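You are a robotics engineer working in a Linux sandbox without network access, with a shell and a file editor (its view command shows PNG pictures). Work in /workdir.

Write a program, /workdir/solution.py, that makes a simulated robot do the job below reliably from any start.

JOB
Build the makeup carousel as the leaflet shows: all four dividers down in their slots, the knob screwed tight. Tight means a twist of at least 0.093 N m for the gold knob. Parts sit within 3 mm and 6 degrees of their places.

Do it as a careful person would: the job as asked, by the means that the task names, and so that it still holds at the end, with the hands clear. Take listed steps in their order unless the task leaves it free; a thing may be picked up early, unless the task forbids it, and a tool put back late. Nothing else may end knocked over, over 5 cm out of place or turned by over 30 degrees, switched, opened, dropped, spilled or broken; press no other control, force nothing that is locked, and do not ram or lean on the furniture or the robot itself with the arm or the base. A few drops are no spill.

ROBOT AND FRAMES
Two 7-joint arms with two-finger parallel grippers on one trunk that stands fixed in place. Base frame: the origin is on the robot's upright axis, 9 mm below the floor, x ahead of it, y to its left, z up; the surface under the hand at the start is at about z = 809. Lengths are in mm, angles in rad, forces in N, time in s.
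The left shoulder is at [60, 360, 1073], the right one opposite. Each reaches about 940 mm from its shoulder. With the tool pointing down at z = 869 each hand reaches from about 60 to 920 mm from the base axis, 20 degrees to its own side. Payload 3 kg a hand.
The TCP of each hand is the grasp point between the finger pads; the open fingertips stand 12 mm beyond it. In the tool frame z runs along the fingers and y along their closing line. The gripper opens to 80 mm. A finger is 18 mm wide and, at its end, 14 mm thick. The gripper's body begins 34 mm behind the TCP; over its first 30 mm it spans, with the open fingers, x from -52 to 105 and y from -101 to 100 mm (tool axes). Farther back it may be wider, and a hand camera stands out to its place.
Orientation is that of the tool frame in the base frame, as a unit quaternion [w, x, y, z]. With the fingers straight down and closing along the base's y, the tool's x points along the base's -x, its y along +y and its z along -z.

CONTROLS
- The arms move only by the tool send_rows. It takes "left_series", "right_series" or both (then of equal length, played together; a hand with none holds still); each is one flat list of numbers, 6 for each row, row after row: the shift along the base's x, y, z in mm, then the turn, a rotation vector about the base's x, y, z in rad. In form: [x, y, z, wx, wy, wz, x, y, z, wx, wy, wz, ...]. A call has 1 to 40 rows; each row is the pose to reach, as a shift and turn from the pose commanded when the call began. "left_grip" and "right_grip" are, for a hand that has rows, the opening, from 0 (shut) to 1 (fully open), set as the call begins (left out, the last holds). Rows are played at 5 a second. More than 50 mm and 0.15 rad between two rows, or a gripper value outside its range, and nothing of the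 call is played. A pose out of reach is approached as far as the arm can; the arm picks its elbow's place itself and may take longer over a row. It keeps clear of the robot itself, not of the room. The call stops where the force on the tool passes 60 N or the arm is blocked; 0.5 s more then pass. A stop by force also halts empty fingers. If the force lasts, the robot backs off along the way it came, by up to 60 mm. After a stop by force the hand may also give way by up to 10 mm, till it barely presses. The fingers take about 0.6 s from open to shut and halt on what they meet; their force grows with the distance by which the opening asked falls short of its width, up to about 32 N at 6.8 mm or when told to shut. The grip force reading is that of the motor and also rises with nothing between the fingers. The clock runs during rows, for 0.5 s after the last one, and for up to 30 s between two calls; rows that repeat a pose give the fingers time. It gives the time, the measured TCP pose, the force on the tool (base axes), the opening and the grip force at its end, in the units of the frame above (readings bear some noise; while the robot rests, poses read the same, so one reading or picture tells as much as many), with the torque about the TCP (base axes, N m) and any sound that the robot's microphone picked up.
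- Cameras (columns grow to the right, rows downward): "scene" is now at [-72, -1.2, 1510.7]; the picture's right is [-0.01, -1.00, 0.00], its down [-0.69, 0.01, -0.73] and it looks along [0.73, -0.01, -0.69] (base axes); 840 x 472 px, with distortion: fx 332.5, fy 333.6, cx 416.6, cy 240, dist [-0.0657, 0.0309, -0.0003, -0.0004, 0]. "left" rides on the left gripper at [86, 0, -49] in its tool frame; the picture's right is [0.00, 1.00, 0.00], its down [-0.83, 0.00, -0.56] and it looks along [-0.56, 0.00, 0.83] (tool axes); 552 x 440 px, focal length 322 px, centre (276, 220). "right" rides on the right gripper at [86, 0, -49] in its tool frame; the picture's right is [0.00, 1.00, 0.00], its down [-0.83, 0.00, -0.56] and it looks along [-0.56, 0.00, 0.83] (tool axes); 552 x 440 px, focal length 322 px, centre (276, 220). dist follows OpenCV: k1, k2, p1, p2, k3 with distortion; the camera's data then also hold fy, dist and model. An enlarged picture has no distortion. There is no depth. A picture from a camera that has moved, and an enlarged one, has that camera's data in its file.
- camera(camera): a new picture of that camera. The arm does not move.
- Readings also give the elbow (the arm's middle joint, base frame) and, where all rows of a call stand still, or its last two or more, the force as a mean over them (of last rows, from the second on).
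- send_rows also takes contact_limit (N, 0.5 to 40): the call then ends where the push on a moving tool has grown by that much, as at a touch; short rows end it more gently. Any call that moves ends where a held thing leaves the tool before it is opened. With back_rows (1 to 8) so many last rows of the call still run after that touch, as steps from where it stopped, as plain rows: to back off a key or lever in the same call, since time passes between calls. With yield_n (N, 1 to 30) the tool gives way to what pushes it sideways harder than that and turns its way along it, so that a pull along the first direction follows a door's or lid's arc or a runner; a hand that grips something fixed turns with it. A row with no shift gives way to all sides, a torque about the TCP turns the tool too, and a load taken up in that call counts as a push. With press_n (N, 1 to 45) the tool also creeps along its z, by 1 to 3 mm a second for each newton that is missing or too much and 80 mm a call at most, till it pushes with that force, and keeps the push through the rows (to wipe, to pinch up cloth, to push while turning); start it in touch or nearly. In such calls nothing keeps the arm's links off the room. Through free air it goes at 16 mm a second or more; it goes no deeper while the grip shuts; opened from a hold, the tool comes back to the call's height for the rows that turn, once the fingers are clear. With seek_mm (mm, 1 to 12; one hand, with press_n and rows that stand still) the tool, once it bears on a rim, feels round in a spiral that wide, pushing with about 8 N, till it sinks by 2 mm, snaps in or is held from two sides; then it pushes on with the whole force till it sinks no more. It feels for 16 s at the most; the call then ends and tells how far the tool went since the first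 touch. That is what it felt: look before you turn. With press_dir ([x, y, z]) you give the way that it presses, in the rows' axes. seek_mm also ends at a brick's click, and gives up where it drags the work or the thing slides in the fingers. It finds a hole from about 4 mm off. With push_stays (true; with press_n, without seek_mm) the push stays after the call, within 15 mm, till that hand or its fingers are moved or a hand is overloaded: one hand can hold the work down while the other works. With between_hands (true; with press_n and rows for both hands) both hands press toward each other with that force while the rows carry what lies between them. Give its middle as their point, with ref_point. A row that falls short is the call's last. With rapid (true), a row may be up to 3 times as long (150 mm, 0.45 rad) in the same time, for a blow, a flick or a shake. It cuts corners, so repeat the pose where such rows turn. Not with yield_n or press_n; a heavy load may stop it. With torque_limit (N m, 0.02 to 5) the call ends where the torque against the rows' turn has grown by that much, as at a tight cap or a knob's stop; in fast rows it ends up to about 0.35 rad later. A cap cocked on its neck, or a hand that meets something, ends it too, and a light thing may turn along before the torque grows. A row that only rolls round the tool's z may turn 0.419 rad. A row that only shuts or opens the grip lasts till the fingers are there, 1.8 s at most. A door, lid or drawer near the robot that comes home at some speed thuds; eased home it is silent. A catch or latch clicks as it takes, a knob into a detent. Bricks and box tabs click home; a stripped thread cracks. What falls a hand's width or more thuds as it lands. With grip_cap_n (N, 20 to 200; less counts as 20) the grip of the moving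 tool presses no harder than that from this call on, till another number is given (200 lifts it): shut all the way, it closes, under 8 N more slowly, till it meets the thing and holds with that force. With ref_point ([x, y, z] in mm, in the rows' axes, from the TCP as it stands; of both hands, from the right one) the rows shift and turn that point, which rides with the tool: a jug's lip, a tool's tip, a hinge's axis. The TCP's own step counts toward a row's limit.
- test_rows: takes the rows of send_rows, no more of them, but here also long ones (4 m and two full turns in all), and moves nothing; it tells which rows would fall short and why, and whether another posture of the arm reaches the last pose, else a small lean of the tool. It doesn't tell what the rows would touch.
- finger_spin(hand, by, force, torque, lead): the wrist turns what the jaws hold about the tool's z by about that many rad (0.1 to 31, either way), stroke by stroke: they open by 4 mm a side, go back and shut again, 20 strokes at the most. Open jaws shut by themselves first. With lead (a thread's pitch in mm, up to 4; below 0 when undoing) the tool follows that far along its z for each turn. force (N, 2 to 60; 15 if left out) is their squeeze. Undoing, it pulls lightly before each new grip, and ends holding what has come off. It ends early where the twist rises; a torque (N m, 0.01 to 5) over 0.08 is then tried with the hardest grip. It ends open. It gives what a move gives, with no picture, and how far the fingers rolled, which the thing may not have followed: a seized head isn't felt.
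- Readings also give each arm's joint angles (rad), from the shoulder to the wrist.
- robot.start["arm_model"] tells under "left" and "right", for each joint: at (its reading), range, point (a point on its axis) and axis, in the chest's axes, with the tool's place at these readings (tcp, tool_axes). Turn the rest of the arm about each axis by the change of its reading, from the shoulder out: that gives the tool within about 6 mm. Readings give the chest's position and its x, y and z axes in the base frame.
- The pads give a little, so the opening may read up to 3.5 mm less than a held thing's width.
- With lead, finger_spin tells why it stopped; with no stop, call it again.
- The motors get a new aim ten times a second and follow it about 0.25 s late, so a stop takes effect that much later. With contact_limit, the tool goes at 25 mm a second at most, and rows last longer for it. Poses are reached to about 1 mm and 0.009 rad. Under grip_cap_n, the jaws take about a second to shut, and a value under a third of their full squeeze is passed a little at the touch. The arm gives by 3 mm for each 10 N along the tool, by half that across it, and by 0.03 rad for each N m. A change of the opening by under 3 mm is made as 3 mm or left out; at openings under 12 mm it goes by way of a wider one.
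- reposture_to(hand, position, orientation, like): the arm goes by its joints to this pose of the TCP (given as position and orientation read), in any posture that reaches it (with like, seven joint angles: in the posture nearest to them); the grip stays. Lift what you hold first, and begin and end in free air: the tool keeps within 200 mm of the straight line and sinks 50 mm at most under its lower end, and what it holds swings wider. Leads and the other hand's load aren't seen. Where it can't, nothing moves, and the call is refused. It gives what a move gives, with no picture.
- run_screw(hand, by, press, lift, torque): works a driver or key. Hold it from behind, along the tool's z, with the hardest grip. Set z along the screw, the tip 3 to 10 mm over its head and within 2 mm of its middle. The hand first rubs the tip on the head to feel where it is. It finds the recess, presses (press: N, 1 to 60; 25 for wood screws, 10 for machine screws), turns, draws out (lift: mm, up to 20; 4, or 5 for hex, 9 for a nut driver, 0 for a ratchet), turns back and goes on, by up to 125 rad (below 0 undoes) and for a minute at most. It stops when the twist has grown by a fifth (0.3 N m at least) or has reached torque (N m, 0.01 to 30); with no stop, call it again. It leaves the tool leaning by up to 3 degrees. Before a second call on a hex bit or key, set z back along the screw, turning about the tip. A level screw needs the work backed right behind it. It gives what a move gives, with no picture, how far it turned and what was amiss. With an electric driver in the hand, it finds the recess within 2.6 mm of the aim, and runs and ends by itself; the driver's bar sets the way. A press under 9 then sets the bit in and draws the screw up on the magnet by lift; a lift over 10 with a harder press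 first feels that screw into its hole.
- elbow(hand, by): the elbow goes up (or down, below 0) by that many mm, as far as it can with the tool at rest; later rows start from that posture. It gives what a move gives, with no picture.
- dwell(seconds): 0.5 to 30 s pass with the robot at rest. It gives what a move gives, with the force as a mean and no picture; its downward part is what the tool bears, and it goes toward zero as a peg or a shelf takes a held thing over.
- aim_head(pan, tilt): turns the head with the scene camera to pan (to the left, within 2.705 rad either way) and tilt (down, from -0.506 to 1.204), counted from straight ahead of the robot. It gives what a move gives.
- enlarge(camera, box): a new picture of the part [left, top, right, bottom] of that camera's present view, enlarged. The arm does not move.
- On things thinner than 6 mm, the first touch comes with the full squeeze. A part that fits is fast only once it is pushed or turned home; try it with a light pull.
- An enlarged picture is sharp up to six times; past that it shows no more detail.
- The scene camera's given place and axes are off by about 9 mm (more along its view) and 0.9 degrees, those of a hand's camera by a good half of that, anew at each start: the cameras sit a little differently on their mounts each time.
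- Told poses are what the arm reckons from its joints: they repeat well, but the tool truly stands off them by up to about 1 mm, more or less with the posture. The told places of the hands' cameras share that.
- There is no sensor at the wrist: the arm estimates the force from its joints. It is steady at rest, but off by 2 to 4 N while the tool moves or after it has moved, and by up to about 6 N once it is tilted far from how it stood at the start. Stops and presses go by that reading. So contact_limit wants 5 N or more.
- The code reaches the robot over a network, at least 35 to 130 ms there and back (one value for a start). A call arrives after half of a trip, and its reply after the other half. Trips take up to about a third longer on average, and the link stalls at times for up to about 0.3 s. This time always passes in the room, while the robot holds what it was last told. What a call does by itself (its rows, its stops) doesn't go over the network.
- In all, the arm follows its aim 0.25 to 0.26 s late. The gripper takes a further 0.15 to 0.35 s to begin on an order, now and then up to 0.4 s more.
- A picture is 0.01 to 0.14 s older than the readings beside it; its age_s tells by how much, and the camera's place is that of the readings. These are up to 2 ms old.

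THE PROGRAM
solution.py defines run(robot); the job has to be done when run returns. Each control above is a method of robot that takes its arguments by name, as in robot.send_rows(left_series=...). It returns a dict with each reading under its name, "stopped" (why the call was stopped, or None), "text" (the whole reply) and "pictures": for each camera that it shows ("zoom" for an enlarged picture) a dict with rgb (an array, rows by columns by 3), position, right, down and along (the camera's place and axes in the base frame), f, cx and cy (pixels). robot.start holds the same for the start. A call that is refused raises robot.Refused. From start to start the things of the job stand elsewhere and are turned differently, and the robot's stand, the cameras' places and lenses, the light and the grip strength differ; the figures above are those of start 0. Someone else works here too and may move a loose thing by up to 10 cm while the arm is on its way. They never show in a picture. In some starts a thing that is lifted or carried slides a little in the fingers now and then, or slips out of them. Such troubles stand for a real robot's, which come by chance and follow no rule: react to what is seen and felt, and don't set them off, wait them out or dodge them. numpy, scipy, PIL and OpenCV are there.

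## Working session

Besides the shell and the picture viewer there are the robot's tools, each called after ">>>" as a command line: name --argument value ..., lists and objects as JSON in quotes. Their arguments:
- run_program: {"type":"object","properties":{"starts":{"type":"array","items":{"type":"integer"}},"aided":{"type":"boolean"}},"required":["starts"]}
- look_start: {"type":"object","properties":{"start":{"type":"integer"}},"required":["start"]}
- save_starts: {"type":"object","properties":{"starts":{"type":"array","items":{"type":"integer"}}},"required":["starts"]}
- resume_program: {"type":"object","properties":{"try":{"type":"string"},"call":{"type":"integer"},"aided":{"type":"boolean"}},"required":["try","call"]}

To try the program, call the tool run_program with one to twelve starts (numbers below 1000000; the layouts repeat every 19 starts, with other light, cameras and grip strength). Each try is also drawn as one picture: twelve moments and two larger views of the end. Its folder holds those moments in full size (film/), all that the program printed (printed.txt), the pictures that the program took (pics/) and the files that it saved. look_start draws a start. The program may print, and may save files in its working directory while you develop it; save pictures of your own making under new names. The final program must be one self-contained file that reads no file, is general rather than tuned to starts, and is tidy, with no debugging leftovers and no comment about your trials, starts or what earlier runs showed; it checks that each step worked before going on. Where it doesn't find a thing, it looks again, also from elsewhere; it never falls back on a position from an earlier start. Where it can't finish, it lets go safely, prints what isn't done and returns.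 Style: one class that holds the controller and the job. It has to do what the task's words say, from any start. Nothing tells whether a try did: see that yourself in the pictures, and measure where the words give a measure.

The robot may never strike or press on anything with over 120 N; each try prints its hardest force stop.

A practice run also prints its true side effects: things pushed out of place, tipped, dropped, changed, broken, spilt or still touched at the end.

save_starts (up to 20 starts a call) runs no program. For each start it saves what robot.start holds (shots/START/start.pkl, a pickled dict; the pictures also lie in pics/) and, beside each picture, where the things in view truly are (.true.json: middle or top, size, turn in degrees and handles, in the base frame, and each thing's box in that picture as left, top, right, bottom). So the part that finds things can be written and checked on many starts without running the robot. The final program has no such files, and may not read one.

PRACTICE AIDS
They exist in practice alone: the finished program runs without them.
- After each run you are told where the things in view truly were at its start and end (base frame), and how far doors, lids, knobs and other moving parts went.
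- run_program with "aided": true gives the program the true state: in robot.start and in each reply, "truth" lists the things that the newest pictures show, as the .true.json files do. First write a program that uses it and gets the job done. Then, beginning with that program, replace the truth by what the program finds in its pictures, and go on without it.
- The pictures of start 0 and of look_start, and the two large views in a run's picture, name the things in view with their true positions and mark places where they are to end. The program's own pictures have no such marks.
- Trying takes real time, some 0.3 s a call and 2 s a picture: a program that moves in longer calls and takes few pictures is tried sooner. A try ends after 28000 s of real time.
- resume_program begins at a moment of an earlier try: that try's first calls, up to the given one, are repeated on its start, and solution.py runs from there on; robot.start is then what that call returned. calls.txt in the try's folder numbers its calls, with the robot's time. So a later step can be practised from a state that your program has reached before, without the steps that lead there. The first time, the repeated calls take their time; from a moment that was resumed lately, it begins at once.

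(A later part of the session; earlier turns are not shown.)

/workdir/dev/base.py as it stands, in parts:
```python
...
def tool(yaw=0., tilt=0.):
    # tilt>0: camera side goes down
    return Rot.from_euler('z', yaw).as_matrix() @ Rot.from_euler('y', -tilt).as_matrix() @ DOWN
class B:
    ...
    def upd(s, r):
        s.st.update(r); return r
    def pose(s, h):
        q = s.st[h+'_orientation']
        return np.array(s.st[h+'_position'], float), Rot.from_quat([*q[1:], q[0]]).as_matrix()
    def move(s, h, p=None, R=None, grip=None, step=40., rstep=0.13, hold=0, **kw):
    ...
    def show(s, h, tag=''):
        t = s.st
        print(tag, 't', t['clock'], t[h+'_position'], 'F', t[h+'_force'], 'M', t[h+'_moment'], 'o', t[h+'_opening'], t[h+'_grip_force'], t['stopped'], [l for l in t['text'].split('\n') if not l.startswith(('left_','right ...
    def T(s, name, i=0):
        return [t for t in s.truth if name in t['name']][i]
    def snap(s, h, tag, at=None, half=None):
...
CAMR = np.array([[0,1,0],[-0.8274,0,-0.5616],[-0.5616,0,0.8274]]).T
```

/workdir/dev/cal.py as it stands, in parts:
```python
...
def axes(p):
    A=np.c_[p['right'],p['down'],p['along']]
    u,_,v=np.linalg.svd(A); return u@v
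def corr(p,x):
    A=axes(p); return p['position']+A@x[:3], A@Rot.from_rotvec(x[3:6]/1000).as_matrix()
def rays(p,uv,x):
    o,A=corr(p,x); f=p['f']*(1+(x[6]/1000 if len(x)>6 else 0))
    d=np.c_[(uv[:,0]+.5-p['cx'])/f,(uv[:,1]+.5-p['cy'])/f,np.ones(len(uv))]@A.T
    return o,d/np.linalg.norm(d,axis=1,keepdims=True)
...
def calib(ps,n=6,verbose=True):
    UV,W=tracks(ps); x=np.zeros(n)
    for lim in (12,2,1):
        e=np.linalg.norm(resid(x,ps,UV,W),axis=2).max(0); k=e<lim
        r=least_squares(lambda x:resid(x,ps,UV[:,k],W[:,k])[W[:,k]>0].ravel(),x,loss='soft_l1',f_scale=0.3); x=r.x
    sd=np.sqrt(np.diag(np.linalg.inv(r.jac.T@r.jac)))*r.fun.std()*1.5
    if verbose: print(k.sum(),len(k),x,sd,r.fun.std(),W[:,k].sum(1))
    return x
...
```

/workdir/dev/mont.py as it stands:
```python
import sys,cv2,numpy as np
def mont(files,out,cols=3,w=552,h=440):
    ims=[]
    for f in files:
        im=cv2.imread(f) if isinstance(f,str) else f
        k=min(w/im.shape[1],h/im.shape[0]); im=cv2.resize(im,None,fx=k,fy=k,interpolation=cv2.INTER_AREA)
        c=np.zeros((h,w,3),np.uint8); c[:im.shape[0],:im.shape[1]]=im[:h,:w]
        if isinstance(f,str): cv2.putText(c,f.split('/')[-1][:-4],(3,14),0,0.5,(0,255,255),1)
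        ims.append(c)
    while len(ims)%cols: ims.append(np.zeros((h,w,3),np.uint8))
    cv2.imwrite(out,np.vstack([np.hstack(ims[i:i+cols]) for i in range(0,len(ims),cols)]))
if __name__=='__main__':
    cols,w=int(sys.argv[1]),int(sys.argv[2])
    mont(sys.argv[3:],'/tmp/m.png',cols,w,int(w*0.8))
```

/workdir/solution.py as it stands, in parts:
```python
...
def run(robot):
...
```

View /tmp/m.png

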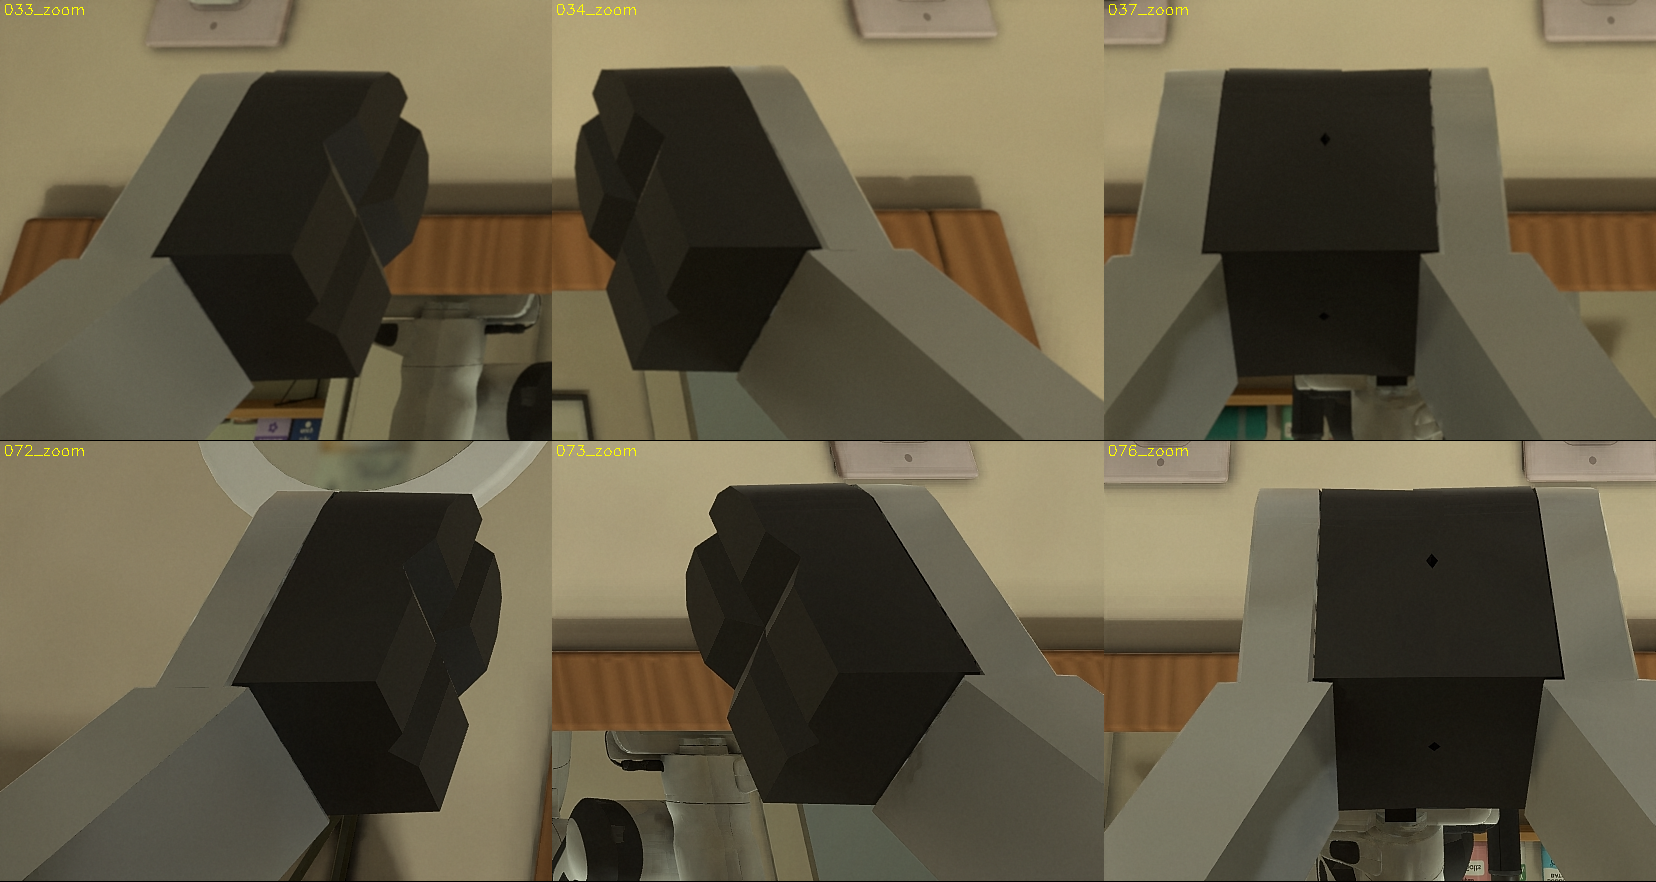

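```bash
cd /workdir; cat > /tmp/a.py <<'EOF'
import sys; sys.path.insert(0,'dev')
from cal import *
from base import CAMR
P=pickle.load(open('runs/005_start0/pics.pkl','rb'));P4=pickle.load(open('runs/004_start0/pics.pkl','rb'))
pk={'left':[(291,255,138,247),(357,376,81,369),(153,256,270,248),(391,296,54,290),(389,72,49,70),(250,84,186,78),(191,85,247,78),(80,259,342,248),(170,258,254,251),(249,378,188,372)],
'right':[(376,240,287,232),(440,370,211,361),(232,244,430,233),(468,284,175,277),(472,53,178,45),(322,63,321,56),(259,63,384,57),(156,245,504,234),(248,245,412,234),(327,373,324,364)]}
for h in pk:
    x=calib([p for p in P+P4 if p['tag']=='cal' and p['hand']==h])
    a,b=[p for p in P if p['tag']=='fing' and p['hand']==h][:2]
    cp=np.mean([p['pose'][1].T@(p['position']-p['pose'][0]) for p in P+P4 if p['hand']==h],0)
    cr=Rot.from_matrix([p['pose'][1].T@axes(p) for p in P+P4 if p['hand']==h]).mean().as_matrix(); print(cp,np.round(cr,5).tolist())
    def ray(p,uv): 
        q=dict(p,position=cp,right=cr[:,0],down=cr[:,1],along=cr[:,2]); o,d=rays(q,np.array([uv],float),x); return o,d[0]
    for n,k in zip('ABCDEFGHIJ',pk[h]):
        o,d1=ray(a,k[:2]);o,d2=ray(b,k[2:]); m=np.array([-.87,0,.5]); d1/=d1@m; d2/=d2@m
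        if n in 'ABDE': t=80/(d2[1]-d1[1])
        elif n in 'IJC': t=(zA-o[2])/((d1+d2)/2)[2]
        else: t=(xA-o[0])/((d1+d2)/2)[0]
        X1,X2=o+t*d1,o+t*d2
        if n=='A': xA,_,zA=(X1+X2)/2
        print(n,X1,X2,(X1+X2)/2,(X2-X1)[1]/2)
EOF
python3 /tmp/a.py
```

```text
743 1125 [ 3.802  0.125 -0.65   7.014 11.773  0.357] [0.053 0.048 0.051 0.137 0.151 0.133] 0.1907009362815547 [ 99. 141. 167. 208. 224. 175. 189. 223. 210. 210. 170. 253. 187. 215. 244. 241. 247. 156. 226. 185. 198. 193.]
[ 85.352  -0.593 -48.502] [[-0.00076, -0.8272, -0.5619], [1.0, -0.0003, -0.00091], [0.00058, -0.5619, 0.8272]]
A [  8.918 -40.109  -5.041] [ 8.953 39.891 -4.98 ] [ 8.935 -0.109 -5.011] 40.0
B [ -8.174 -40.223  -4.992] [-8.185 39.777 -5.011] [-8.179 -0.223 -5.001] 40.0
C [  8.819 -49.685  -4.997] [ 8.803 49.249 -5.024] [ 8.811 -0.218 -5.011] 49.466923740177876
D [ -8.622 -40.168   1.475] [-8.628 39.832  1.465] [-8.625 -0.168  1.47 ] 40.0
E [  6.52  -40.475  12.008] [ 6.437 39.525 11.863] [ 6.478 -0.475 11.935] 40.0
F [  8.924 -49.751   9.061] [ 8.947 49.205  9.101] [ 8.935 -0.273  9.081] 49.47813309549824
G [  8.915 -54.39    8.998] [ 8.956 54.137  9.069] [ 8.935 -0.127  9.033] 54.26361195980235
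H [  8.91  -54.534  -5.233] [ 8.96  54.23  -5.146] [ 8.935 -0.152 -5.189] 54.382181805974284
I [  8.516 -48.635  -4.974] [ 8.474 48.208 -5.047] [ 8.495 -0.214 -5.011] 48.421815391808806
J [ -8.506 -48.718  -4.926] [-8.603 48.318 -5.095] [-8.554 -0.2   -5.011] 48.51817774954367
501 711 [-4.166  3.505  5.075  1.775  8.11   2.274] [0.06  0.053 0.048 0.163 0.17  0.142] 0.1781363359460837 [ 72.  71. 155. 151. 146. 135. 126. 211. 154. 126. 135. 186. 146. 161. 175. 177. 171. 105. 149. 132. 107. 121.]
[ 86.358   0.12  -49.901] [[-0.00102, -0.82714, -0.56199], [1.0, -0.00067, -0.00081], [0.00029, -0.56199, 0.82714]]
A [  8.681 -39.869  -5.85 ] [ 8.687 40.131 -5.84 ] [ 8.684  0.131 -5.845] 40.0
B [ -8.765 -39.83   -5.826] [-8.727 40.17  -5.759] [-8.746  0.17  -5.793] 40.0
C [  8.369 -49.399  -5.879] [ 8.408 49.798 -5.811] [ 8.388  0.2   -5.845] 49.59891865423573
D [ -8.844 -39.883   0.658] [-8.836 40.117  0.671] [-8.84   0.117  0.664] 40.0
E [  6.283 -39.528  10.942] [ 6.387 40.472 11.123] [ 6.335  0.472 11.032] 40.0
F [  8.683 -49.48    8.2  ] [ 8.686 49.646  8.206] [8.684 0.083 8.203] 49.562893369912494
G [  8.713 -54.243   8.207] [ 8.655 54.455  8.106] [8.684 0.106 8.157] 54.34909370574213
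H [  8.679 -54.148  -6.093] [ 8.689 54.458 -6.077] [ 8.684  0.155 -6.085] 54.30297744583319
I [  8.247 -48.387  -5.884] [ 8.292 48.642 -5.806] [ 8.27   0.128 -5.845] 48.51461766717091
J [ -9.081 -48.304  -5.832] [-9.097 48.762 -5.859] [-9.089  0.229 -5.845] 48.533133077711184
```

```bash
cd /workdir
cat > /tmp/a.py <<'EOF'
import sys; sys.path.insert(0,'dev')
from cal import *
from mont import mont
P4=pickle.load(open('runs/004_start0/pics.pkl','rb'))
X={'left':np.array([3.802,.125,-.65,7.014,11.773,.357]),'right':np.array([-4.166,3.505,5.075,1.775,8.11,2.274])}
out=[]
for p in P4:
    if p['tag']=='cal': continue
    o,A=corr(p,X[p['hand']]); out.append(dict(p,position=o,right=A[:,0],down=A[:,1],along=A[:,2]))
pickle.dump(out,open('dev/parts0.pkl','wb'))
ims=[]
for t,i in (('tip',2),('knob',2),('bearing',2),('spacer',2),('lipstick',2),('small',2),('hub',0),('hub',2),('large',0),('large',2),('divider',2),('foot',2)):
    ims.append(np.ascontiguousarray([p for p in out if p['tag']==t][i]['rgb'][::-1,::-1,::-1]))
mont(ims,'/tmp/m.png',4,460,367)
EOF
python3 /tmp/a.py
```

```text
(no output)
```

View /tmp/m.png

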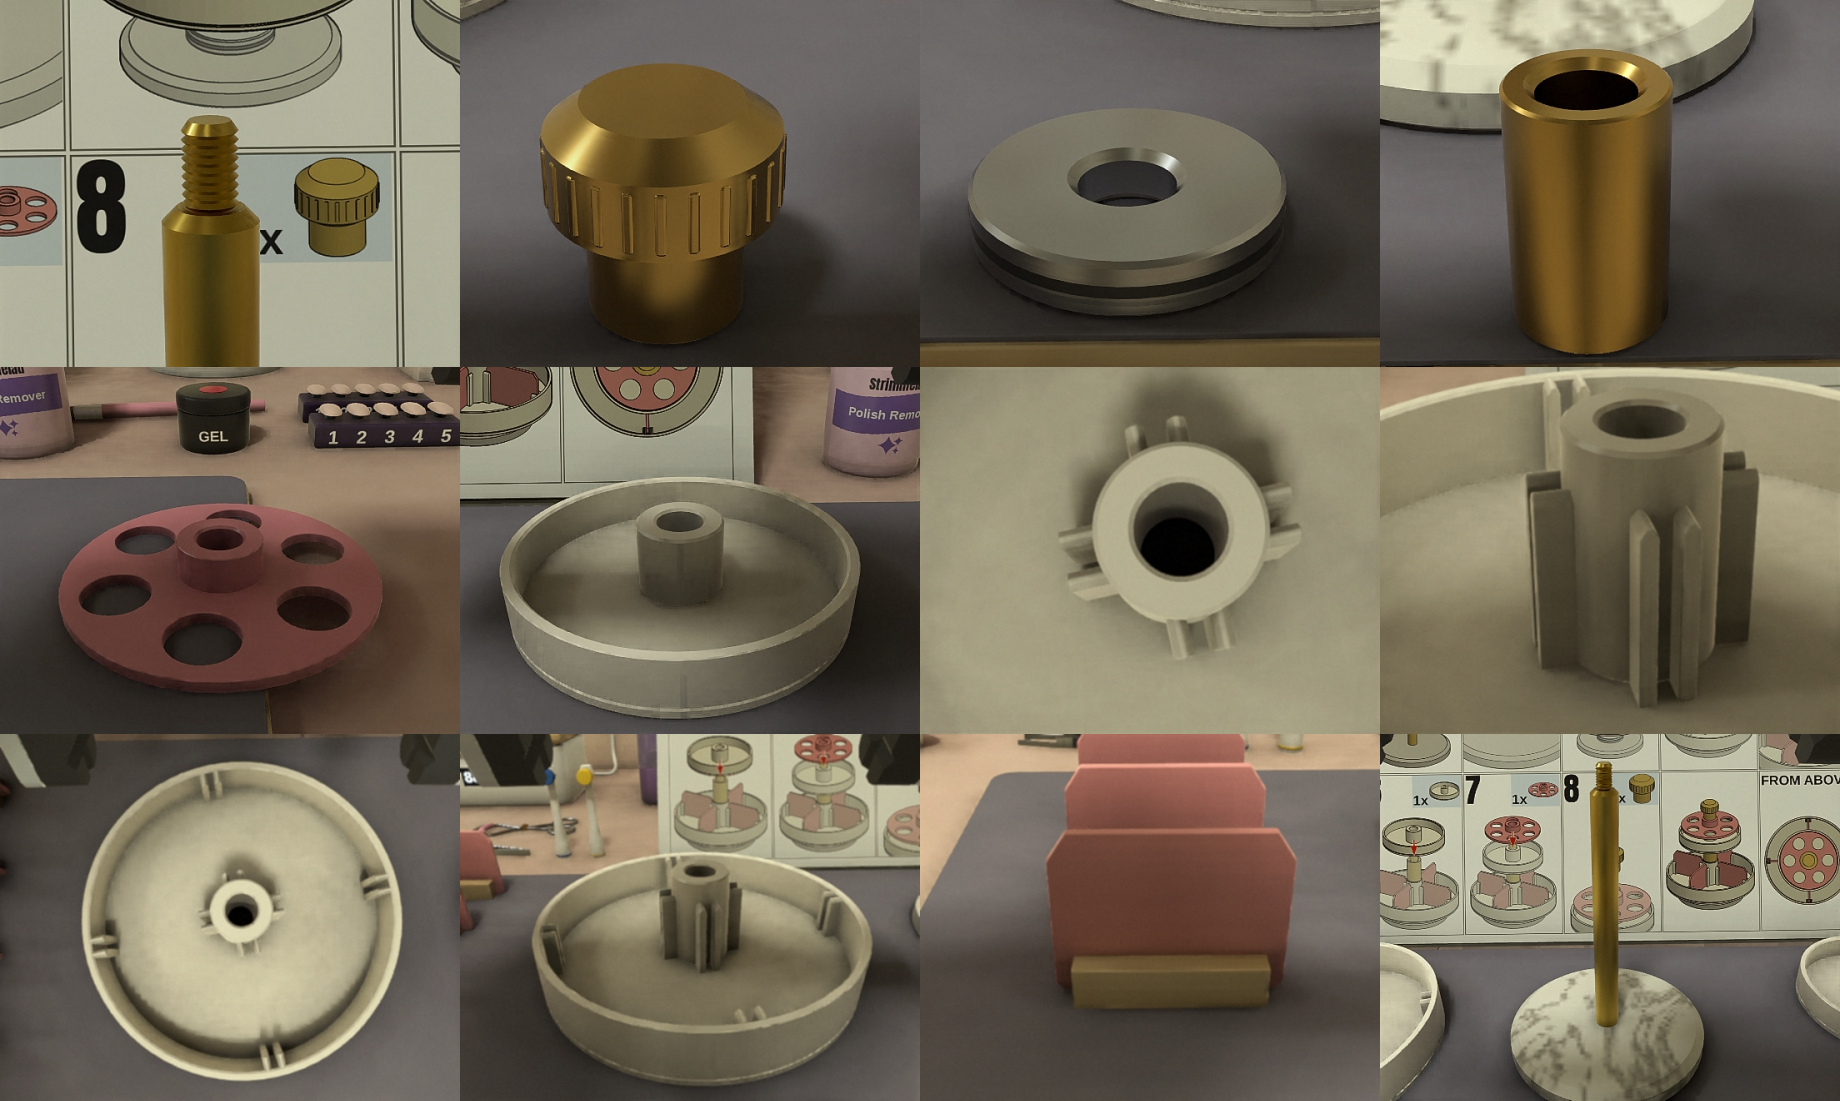

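```bash
cd /workdir; cat > dev/prof.py <<'EOF'
import pickle,numpy as np,cv2
from scipy.optimize import minimize
from scipy.ndimage import map_coordinates, maximum_filter
P=pickle.load(open('dev/parts0.pkl','rb'))
def proj(p,X):
    c=(X-p['position'])@np.c_[p['right'],p['down'],p['along']]
    return c[...,:2]/c[...,2:]*p['f']+[p['cx']-.5,p['cy']-.5]
for p in P:
    im=cv2.GaussianBlur(p['rgb'].astype(np.float32),(0,0),0.9); p['gx']=cv2.Sobel(im,-1,1,0)/8; p['gy']=cv2.Sobel(im,-1,0,1)/8
a=np.linspace(0,2*np.pi,120,endpoint=False); C=np.c_[np.cos(a),np.sin(a),0*a]; T=np.c_[-np.sin(a),np.cos(a),0*a]
def score(ps,c,rz):
    X=np.r_[c,0]+rz[:,None,:1]*C+rz[:,None,1:]*[0,0,1]; s=0
    for p in ps:
        u=proj(p,X); t=proj(p,X+T*.01)-u; t/=np.linalg.norm(t,axis=-1,keepdims=True); u=u.astype(np.float32)
        gx=cv2.remap(p['gx'],u,None,1); gy=cv2.remap(p['gy'],u,None,1)
        n=np.linalg.norm(gx*t[...,1:]-gy*t[...,:1],axis=-1); tt=np.linalg.norm(gx*t[...,:1]+gy*t[...,1:],axis=-1)
        s=s+np.sqrt(np.maximum(n-3*tt,0)).mean(1)
    return s/len(ps)
Z=816.4
ims=[]
for tag,c,r,z,rr,zr in (('knob',(526,-285),15.2,26,(0,18),(-2,34)),('bearing',(530,-166),22,8.2,(4,25),(-3,12)),('spacer',(514,-38),11,38,(4,14),(-2,42)),('lipstick',(645,-422),50,3,(4,53),(-3,19)),('small',(661,-201),53,20,(4,56),(-3,30)),('large',(620,162),76,27,(4,79),(-3,51)),('hub',(620,162),12,48,(4,20),(0,51)),('foot',(630,-17),58,9,(45,62),(-3,18)),('tip',(630,-17),6.5,150,(1,9),(145,170))):
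    ps=[p for p in P if p['tag']==tag]
    g=np.mgrid[-1.5:1.6:.25,-2.5:2.6:.25].reshape(2,-1).T+[r,Z+z]
    best=max(((score(ps,np.add(c,d),g).max(),tuple(d)) for d in np.mgrid[-1.2:1.3:.4,-1.2:1.3:.4].reshape(2,-1).T))
    c=np.add(c,best[1]); rz=g[score(ps,c,g).argmax()]
    x=minimize(lambda x:-score(ps,c+x[:2],(rz+x[2:])[None])[0],np.zeros(4),method='Nelder-Mead',options=dict(initial_simplex=np.r_[np.zeros((1,4)),np.eye(4)*.2])).x; c=c+x[:2]
    R=np.arange(*rr,.15);Zs=np.arange(*zr,.15)
    M=np.array([score(ps,c,np.c_[R,np.full(len(R),Z+z)]) for z in Zs])
    pk=np.argwhere((M==maximum_filter(M,7))&(M>0.4*M.max())); pk=sorted(pk,key=lambda k:-M[tuple(k)])[:14]
    print(tag,c.round(2),' '.join(f'({R[j]/1.012:.1f},{Zs[i]/1.012:.1f}):{M[i,j]:.1f}' for i,j in pk))
EOF
python3 dev/prof.py
cat > /tmp/a.py <<'EOF'
import pickle,numpy as np,cv2
P=pickle.load(open('dev/parts0.pkl','rb'))
def proj(p,X):
    c=(X-p['position'])@np.c_[p['right'],p['down'],p['along']]
    return c[...,:2]/c[...,2:]*p['f']+[p['cx']-.5,p['cy']-.5]
def rect(tag,i,o,e1,e2,r1,r2,k):
    p=[p for p in P if p['tag']==tag][i]
    a=np.arange(*r1,1/k);b=np.arange(*r2,1/k)[::-1]
    X=np.array(o)+1.012*(a[None,:,None]*np.array(e1)+b[:,None,None]*np.array(e2))
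    im=cv2.remap(np.ascontiguousarray(p['rgb'][...,::-1]),proj(p,X).astype(np.float32),None,cv2.INTER_CUBIC); ov=im.copy()
    for v in range(r1[0],r1[1]):
        if v%5==0: x=int((v-r1[0])*k); cv2.line(ov,(x,0),(x,9999),(255,255,0)); cv2.putText(im,str(v),(x+1,12),0,.35,(0,255,255))
    for v in range(r2[0],r2[1]):
        if v%5==0: y=int((r2[1]-v)*k)-1; cv2.line(ov,(0,y),(9999,y),(255,255,0)); cv2.putText(im,str(v),(0,y-1),0,.35,(0,255,255))
    return cv2.addWeighted(im,.75,ov,.25,0)
t=np.radians(13); e=[-np.sin(t),np.cos(t),0]; f=np.array([np.cos(t),np.sin(t),0]); c=np.array([620,162,816.4])
A=rect('large',2,c-4.3*f,e,[0,0,1],(0,80),(-2,53),8)
B=rect('hub',2,c-17.5*f,e,[0,0,1],(-20,20),(-2,53),8)
D=rect('divider',2,[550.8,321,816.4],[0,1,0],[0,0,1],(-35,35),(-2,53),8)
cv2.imwrite('/tmp/m.png',np.hstack([A,B,D]))
EOF
python3 /tmp/a.py
```

```text
knob [ 526.34 -285.02] (15.4,26.9):2.5 (10.5,30.8):2.2
bearing [ 530.78 -165.71] (7.2,7.4):3.5 (23.1,8.2):2.7 (8.7,8.9):2.7 (22.2,8.9):2.6 (7.2,1.6):1.7 (23.1,5.3):1.5
spacer [515.11 -37.85] (7.2,37.2):4.1 (11.5,38.6):3.8 (8.7,38.8):2.6
lipstick [ 645.07 -422.31] (7.2,14.5):5.5 (49.8,3.6):4.3 (13.4,15.1):3.2
small [ 661.79 -201.27] (53.8,19.1):6.0 (7.2,26.4):5.8 (50.2,18.5):4.3 (50.9,19.4):3.1 (13.4,26.4):2.9 (12.7,27.1):2.8 (49.5,20.9):2.6 (52.3,23.1):2.6
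large [619.96 161.53] (76.6,26.4):5.5 (7.1,46.8):5.4 (73.2,25.6):3.7 (77.9,23.0):3.5 (73.8,28.2):3.0 (72.0,29.2):2.5 (12.8,47.4):2.4 (13.3,46.7):2.3
hub [620.02 161.56] (7.2,46.7):4.0 (8.0,47.4):2.9 (13.4,46.7):2.1 (12.7,47.4):1.8
foot [629.93 -17.52] (57.5,9.8):5.7
tip [630.11 -17.47] (2.8,163.9):3.3 (6.6,150.4):2.4 (4.7,152.3):2.2 (3.8,152.9):1.5 (3.8,162.5):1.5
```

View /tmp/m.png

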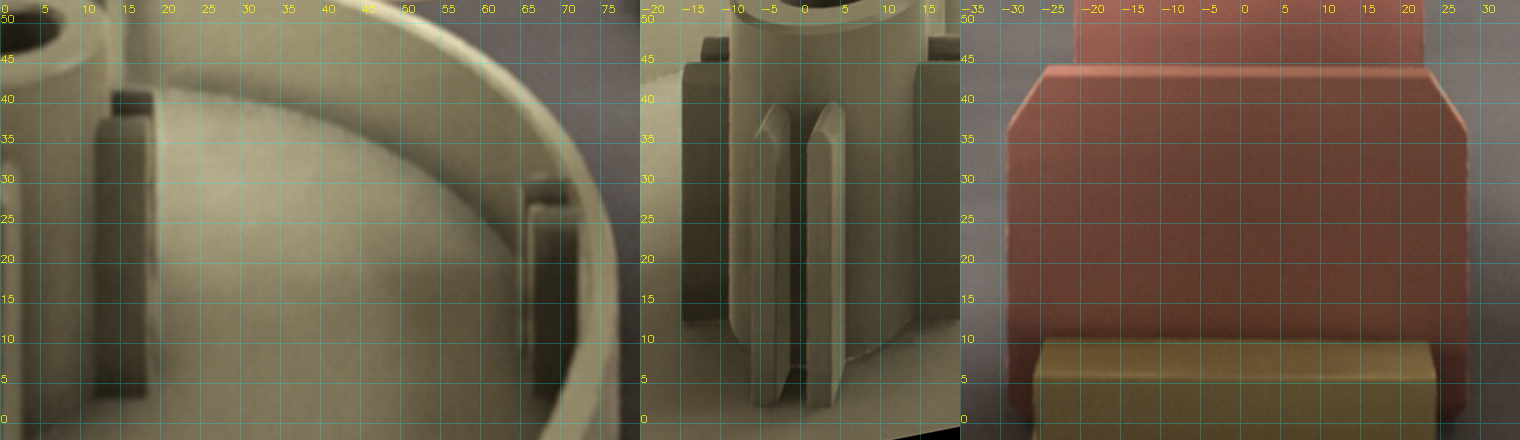

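```bash
cd /workdir
cat dev/base.py > solution.py; cat >> solution.py <<'EOF'
Z=816.4; S=1.012; F=np.array([630,-17.5]); TIP=Z+163.6*S
def ring(b,h,xy,gz,w,seat,yaw=0):
    b.move(h,[*xy,1060],tool(yaw),grip=w+20)
    b.move(h,[*xy,Z+gz+20],hold=1); b.move(h,[*xy,Z+gz],tool(yaw),step=8); b.show(h,'at')
    b.move(h,grip=0,grip_cap_n=200); b.show(h,'grip')
    b.move(h,[*xy,TIP+gz+25]); b.show(h,'up')
    b.move(h,[*F,TIP+gz+25]); b.move(h,[*F,TIP+gz+5],tool(yaw)); b.show(h,'over'); b.snap(h,'x')
    b.move(h,[*F,max(TIP-31,Z+seat*S+gz-1)],step=4,contact_limit=8); b.show(h,'down');b.snap(h,'x')
    b.move(h,grip=w+12); b.show(h,'open')
    b.move(h,[*F,1060]); b.snap(h,'x')
def true(b,n):
    b.snap('scene','x'); return [t for t in b.seen if n in t['name']]
def run(robot):
    b = B(robot)
    ring(b,'right',(530.8,-165.7),13.5,46,12.6); b.move('right',[500,-350,1100])
    ring(b,'left',(620,161.5),52.5,27,21.4)
    h='left'
    for i in range(4):
        b.move(h,[520,300,1060],tool(-np.pi/2+0.017,0.3),grip=24)
        t=true(b,'large')[0]; print(t, true(b,'foot'))
        a=np.radians((t['yaw']+90)%90-90+0.0)
        if a>-0.6: a-=np.pi/2
        c=np.array(b.T('divider',i)['centre'])+[0,15,0]; gz=44
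        b.move(h,[*c[:2],Z+gz+30]); b.move(h,[*c[:2],Z+gz],step=8); b.move(h,grip=0); b.show(h,'grip')
        b.move(h,[*c[:2],Z+gz+20],step=8); b.show(h,'up'); b.move(h,[*c[:2],Z+gz+100])
        at=lambda a,z:np.r_[F-(43.3*S+15)*np.array([np.cos(a),np.sin(a)]),z]
        b.move(h,at(a,Z+gz+100),tool(a,0.3)); b.move(h,at(a,Z+gz+74),tool(a,0.3)); b.snap(h,'x'); b.show(h,'over')
        b.move(h,at(a,Z+gz+20),tool(a,0.3),step=3,contact_limit=8); b.show(h,'down'); b.snap(h,'x')
        z=Z+gz+27
        b.move(h,at(a,z))
        if i<3:
            p0=b.pose(h)[0]; rows=[np.r_[at(a+d,z)-p0,0,0,d] for d in np.linspace(0,np.pi/2,25)[1:]]
            b.upd(robot.send_rows(left_series=[float(x) for x in np.ravel(rows)])); b.show(h,'turned')
        b.move(h,grip=20); b.move(h,b.pose(h)[0]+[0,0,130])
    b.move(h,[500,350,1100],tool())
    print(true(b,'divider'))
    ring(b,'right',(515.1,-37.85),38,23,68.9)
    ring(b,'right',(661.8,-201.3),27,27,107.5)
    ring(b,'right',(645.1,-422.3),18,27,134.6)
    h='right'; xy=(526.3,-285); gz=25
    b.move(h,[*xy,1060],tool(),grip=50); b.move(h,[*xy,Z+gz+20]); b.move(h,[*xy,Z+gz],step=8); b.move(h,grip=0); b.show(h,'grip')
    b.move(h,[*xy,TIP+gz+25]);b.move(h,[*F,TIP+gz+25]); b.move(h,[*F,TIP+gz+4],tool()); b.snap(h,'x')
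    b.move(h,[*F,TIP+gz-12],step=2,contact_limit=6); b.show(h,'down'); b.snap(h,'x')
    for k in range(3):
        r=b.upd(robot.finger_spin(hand=h,by=31,force=20,torque=0.14,lead=1.25)); b.show(h,'spin'); b.snap(h,'x')
        print(true(b,'knob'),true(b,'foot'))
    b.move(h,[*F,1080]); b.move(h,[500,-350,1100])
    robot.enlarge(camera='scene', box=[370,185,480,265])
EOF
```

```text
(no output)
```

>>> run_program --starts '[0]' --aided true

```text
start 0: the program ran to its end; ended at 412 s after 160 calls; force stops 0; side effects: none; picture: runs/006_start0/film.png
truly, at the start (base frame, mm): carousel foot middle [630.0, -17.0, 899.0], turned -89.0 degrees; steel bearing middle [530.0, -166.0, 821.0], turned -55.0 degrees; large carousel tray middle [620.0, 162.0, 841.0], turned -77.0 degrees; gold spacer middle [514.0, -38.0, 836.0], turned 27.0 degrees; small carousel tray middle [661.0, -201.0, 830.0], turned -89.0 degrees; pink lipstick plate middle [645.0, -422.0, 824.0], turned 173.0 degrees; pink divider middle [552.0, 321.0, 839.0], turned -89.0 degrees; pink divider middle [599.0, 322.0, 839.0], turned -89.0 degrees; pink divider middle [645.0, 322.0, 839.0], turned -89.0 degrees; pink divider middle [692.0, 323.0, 839.0], turned -89.0 degrees; gold knob middle [526.0, -285.0, 832.0], turned -45.0 degrees; dabber dish middle [802.0, -305.0, 899.0], slid to -0.0 (shut 0.0, open 4.0); carousel work board middle [615.0, -17.0, 818.0], turned -89.0 degrees; polish remover dabber middle [802.0, -305.0, 850.0], turned -89.0 degrees; spare toothbrush head middle [781.0, 280.0, 847.0], turned -89.0 degrees; spare toothbrush head middle [781.0, 250.0, 847.0], turned -89.0 degrees
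truly, at the end (base frame, mm): carousel foot middle [628.0, -20.0, 899.0], turned 28.0 degrees; steel bearing middle [628.0, -21.0, 834.0], turned 63.0 degrees; large carousel tray middle [622.0, 163.0, 841.0], turned -78.0 degrees; gold spacer middle [628.0, -20.0, 858.0], turned 149.0 degrees; small carousel tray middle [662.0, -201.0, 830.0], turned -91.0 degrees; pink lipstick plate middle [628.0, -20.0, 885.0], turned -60.0 degrees; pink divider middle [543.0, 12.0, 818.0], turned 81.0 degrees; pink divider middle [553.0, 24.0, 821.0], turned 44.0 degrees; pink divider middle [540.0, -45.0, 819.0], turned 57.0 degrees; pink divider middle [584.0, 62.0, 822.0], turned -98.0 degrees; gold knob middle [628.0, -20.0, 986.0], turned 65.0 degrees; dabber dish middle [802.0, -305.0, 899.0], slid to -0.0 (shut 0.0, open 4.0); spare toothbrush head middle [781.0, 280.0, 847.0], turned -89.0 degrees; spare toothbrush head middle [781.0, 250.0, 847.0], turned -89.0 degrees; polish remover dabber middle [802.0, -305.0, 850.0], turned -89.0 degrees; tweezers middle [789.0, 355.0, 812.0], turned -9.0 degrees
truly, parts that move: dabber dish slides from 0 (shut) to 4 (open) mm: -0 at the start, -0 to -0 on the way, -0 at the end; nail care drawer slides from 0 (shut) to 425 (open) mm: 0 at the start, 0 to 0 on the way, 0 at the end; makeup drawer slides from 0 (shut) to 425 (open) mm: 0 at the start, 0 to 0 on the way, 0 at the end
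0.06, 0.13, -0.12] o 24.4 32.3 None ["right joints allow a turn about the tool's z of: [2.094, -3.491]"]
over t 192.2 [629.7, -17.9, 1005.3] F [1.3, 1.7, 0.8] M [-0.05, 0.22, -0.18] o 24.4 31.5 None ["right joints allow a turn about the tool's z of: [1.571, -4.712]"]
down t 194.8 [630.1, -17.7, 969.3] F [0.0, 0.8, 2.2] M [0.09, -0.02, -0.19] o 24.4 32.4 None ["right joints allow a turn about the tool's z of: [1.571, -4.712]"]
open t 196.2 [629.9, -17.6, 969.3] F [-1.1, 0.6, 2.5] M [0.11, -0.02, -0.19] o 38.5 0.0 None ["right joints allow a turn about the tool's z of: [1.571, -4.712]"]
grip t 203.9 [526.6, -285.2, 841.3] F [1.6, 0.0, -1.0] M [-0.06, 0.21, -0.08] o 29.8 32.1 None ["right joints allow a turn about the tool's z of: [2.618, -4.538]"]
down t 210.7 [630.6, -17.6, 1004.0] F [3.6, 0.6, 1.3] M [-0.25, 0.36, -0.17] o 29.8 31.6 stopped in row 6 (right hand): the force on the tool changed by as much as was asked; the commanded pose now lies on the row's line, as far along as the tool got ["right joints allow a turn about the tool's z of: [1.571, -4.712]", "stopped in row 6 (right hand): the force on the tool changed by as much as was asked; the commanded pose now lies on the row's line, as far along as the tool got"]
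spin t 275.2 [630.7, -18.0, 1001.4] F [-0.1, 0.3, 1.0] M [0.0, 0.0, -0.1] o 47.2 0.0 None ['fingers rolled: 16.93', 'strokes: 6']
[{'name': 'gold knob', 'centre': [630.0, -18.0, 991.0], 'size': [31.0, 31.0, 31.0], 'yaw': 65.0, 'tilt': 0, 'foot_top_z': [976.0, 1007.0]}] [{'name': 'carousel foot', 'centre': [630.0, -18.0, 899.0], 'size': [116.0, 116.0, 165.0], 'yaw': -91.0, 'tilt': 0, 'foot_top_z': [816.0, 982.0]}]
spin t 340.4 [629.8, -19.1, 998.5] F [1.2, 0.3, 0.4] M [-0.12, 0.33, -0.07] o 47.2 0.1 None ['fingers rolled: 15.708', 'strokes: 6']
[{'name': 'gold knob', 'centre': [630.0, -20.0, 988.0], 'size': [31.0, 31.0, 31.0], 'yaw': -116.0, 'tilt': 0, 'foot_top_z': [973.0, 1003.0]}] [{'name': 'carousel foot', 'centre': [630.0, -20.0, 899.0], 'size': [116.0, 116.0, 165.0], 'yaw': -95.0, 'tilt': 0, 'foot_top_z': [816.0, 982.0]}]
spin t 407.6 [628.6, -20.4, 995.6] F [-0.3, 1.6, 1.8] M [-0.14, 0.09, -0.15] o 47.2 0.0 None ['fingers rolled: 15.708', 'strokes: 6']
[{'name': 'gold knob', 'centre': [628.0, -20.0, 986.0], 'size': [31.0, 31.0, 31.0], 'yaw': 65.0, 'tilt': 0, 'foot_top_z': [970.0, 1001.0]}] [{'name': 'carousel foot', 'centre': [628.0, -20.0, 899.0], 'size': [116.0, 116.0, 165.0], 'yaw': 28.0, 'tilt': 0, 'foot_top_z': [816.0, 982.0]}]
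```

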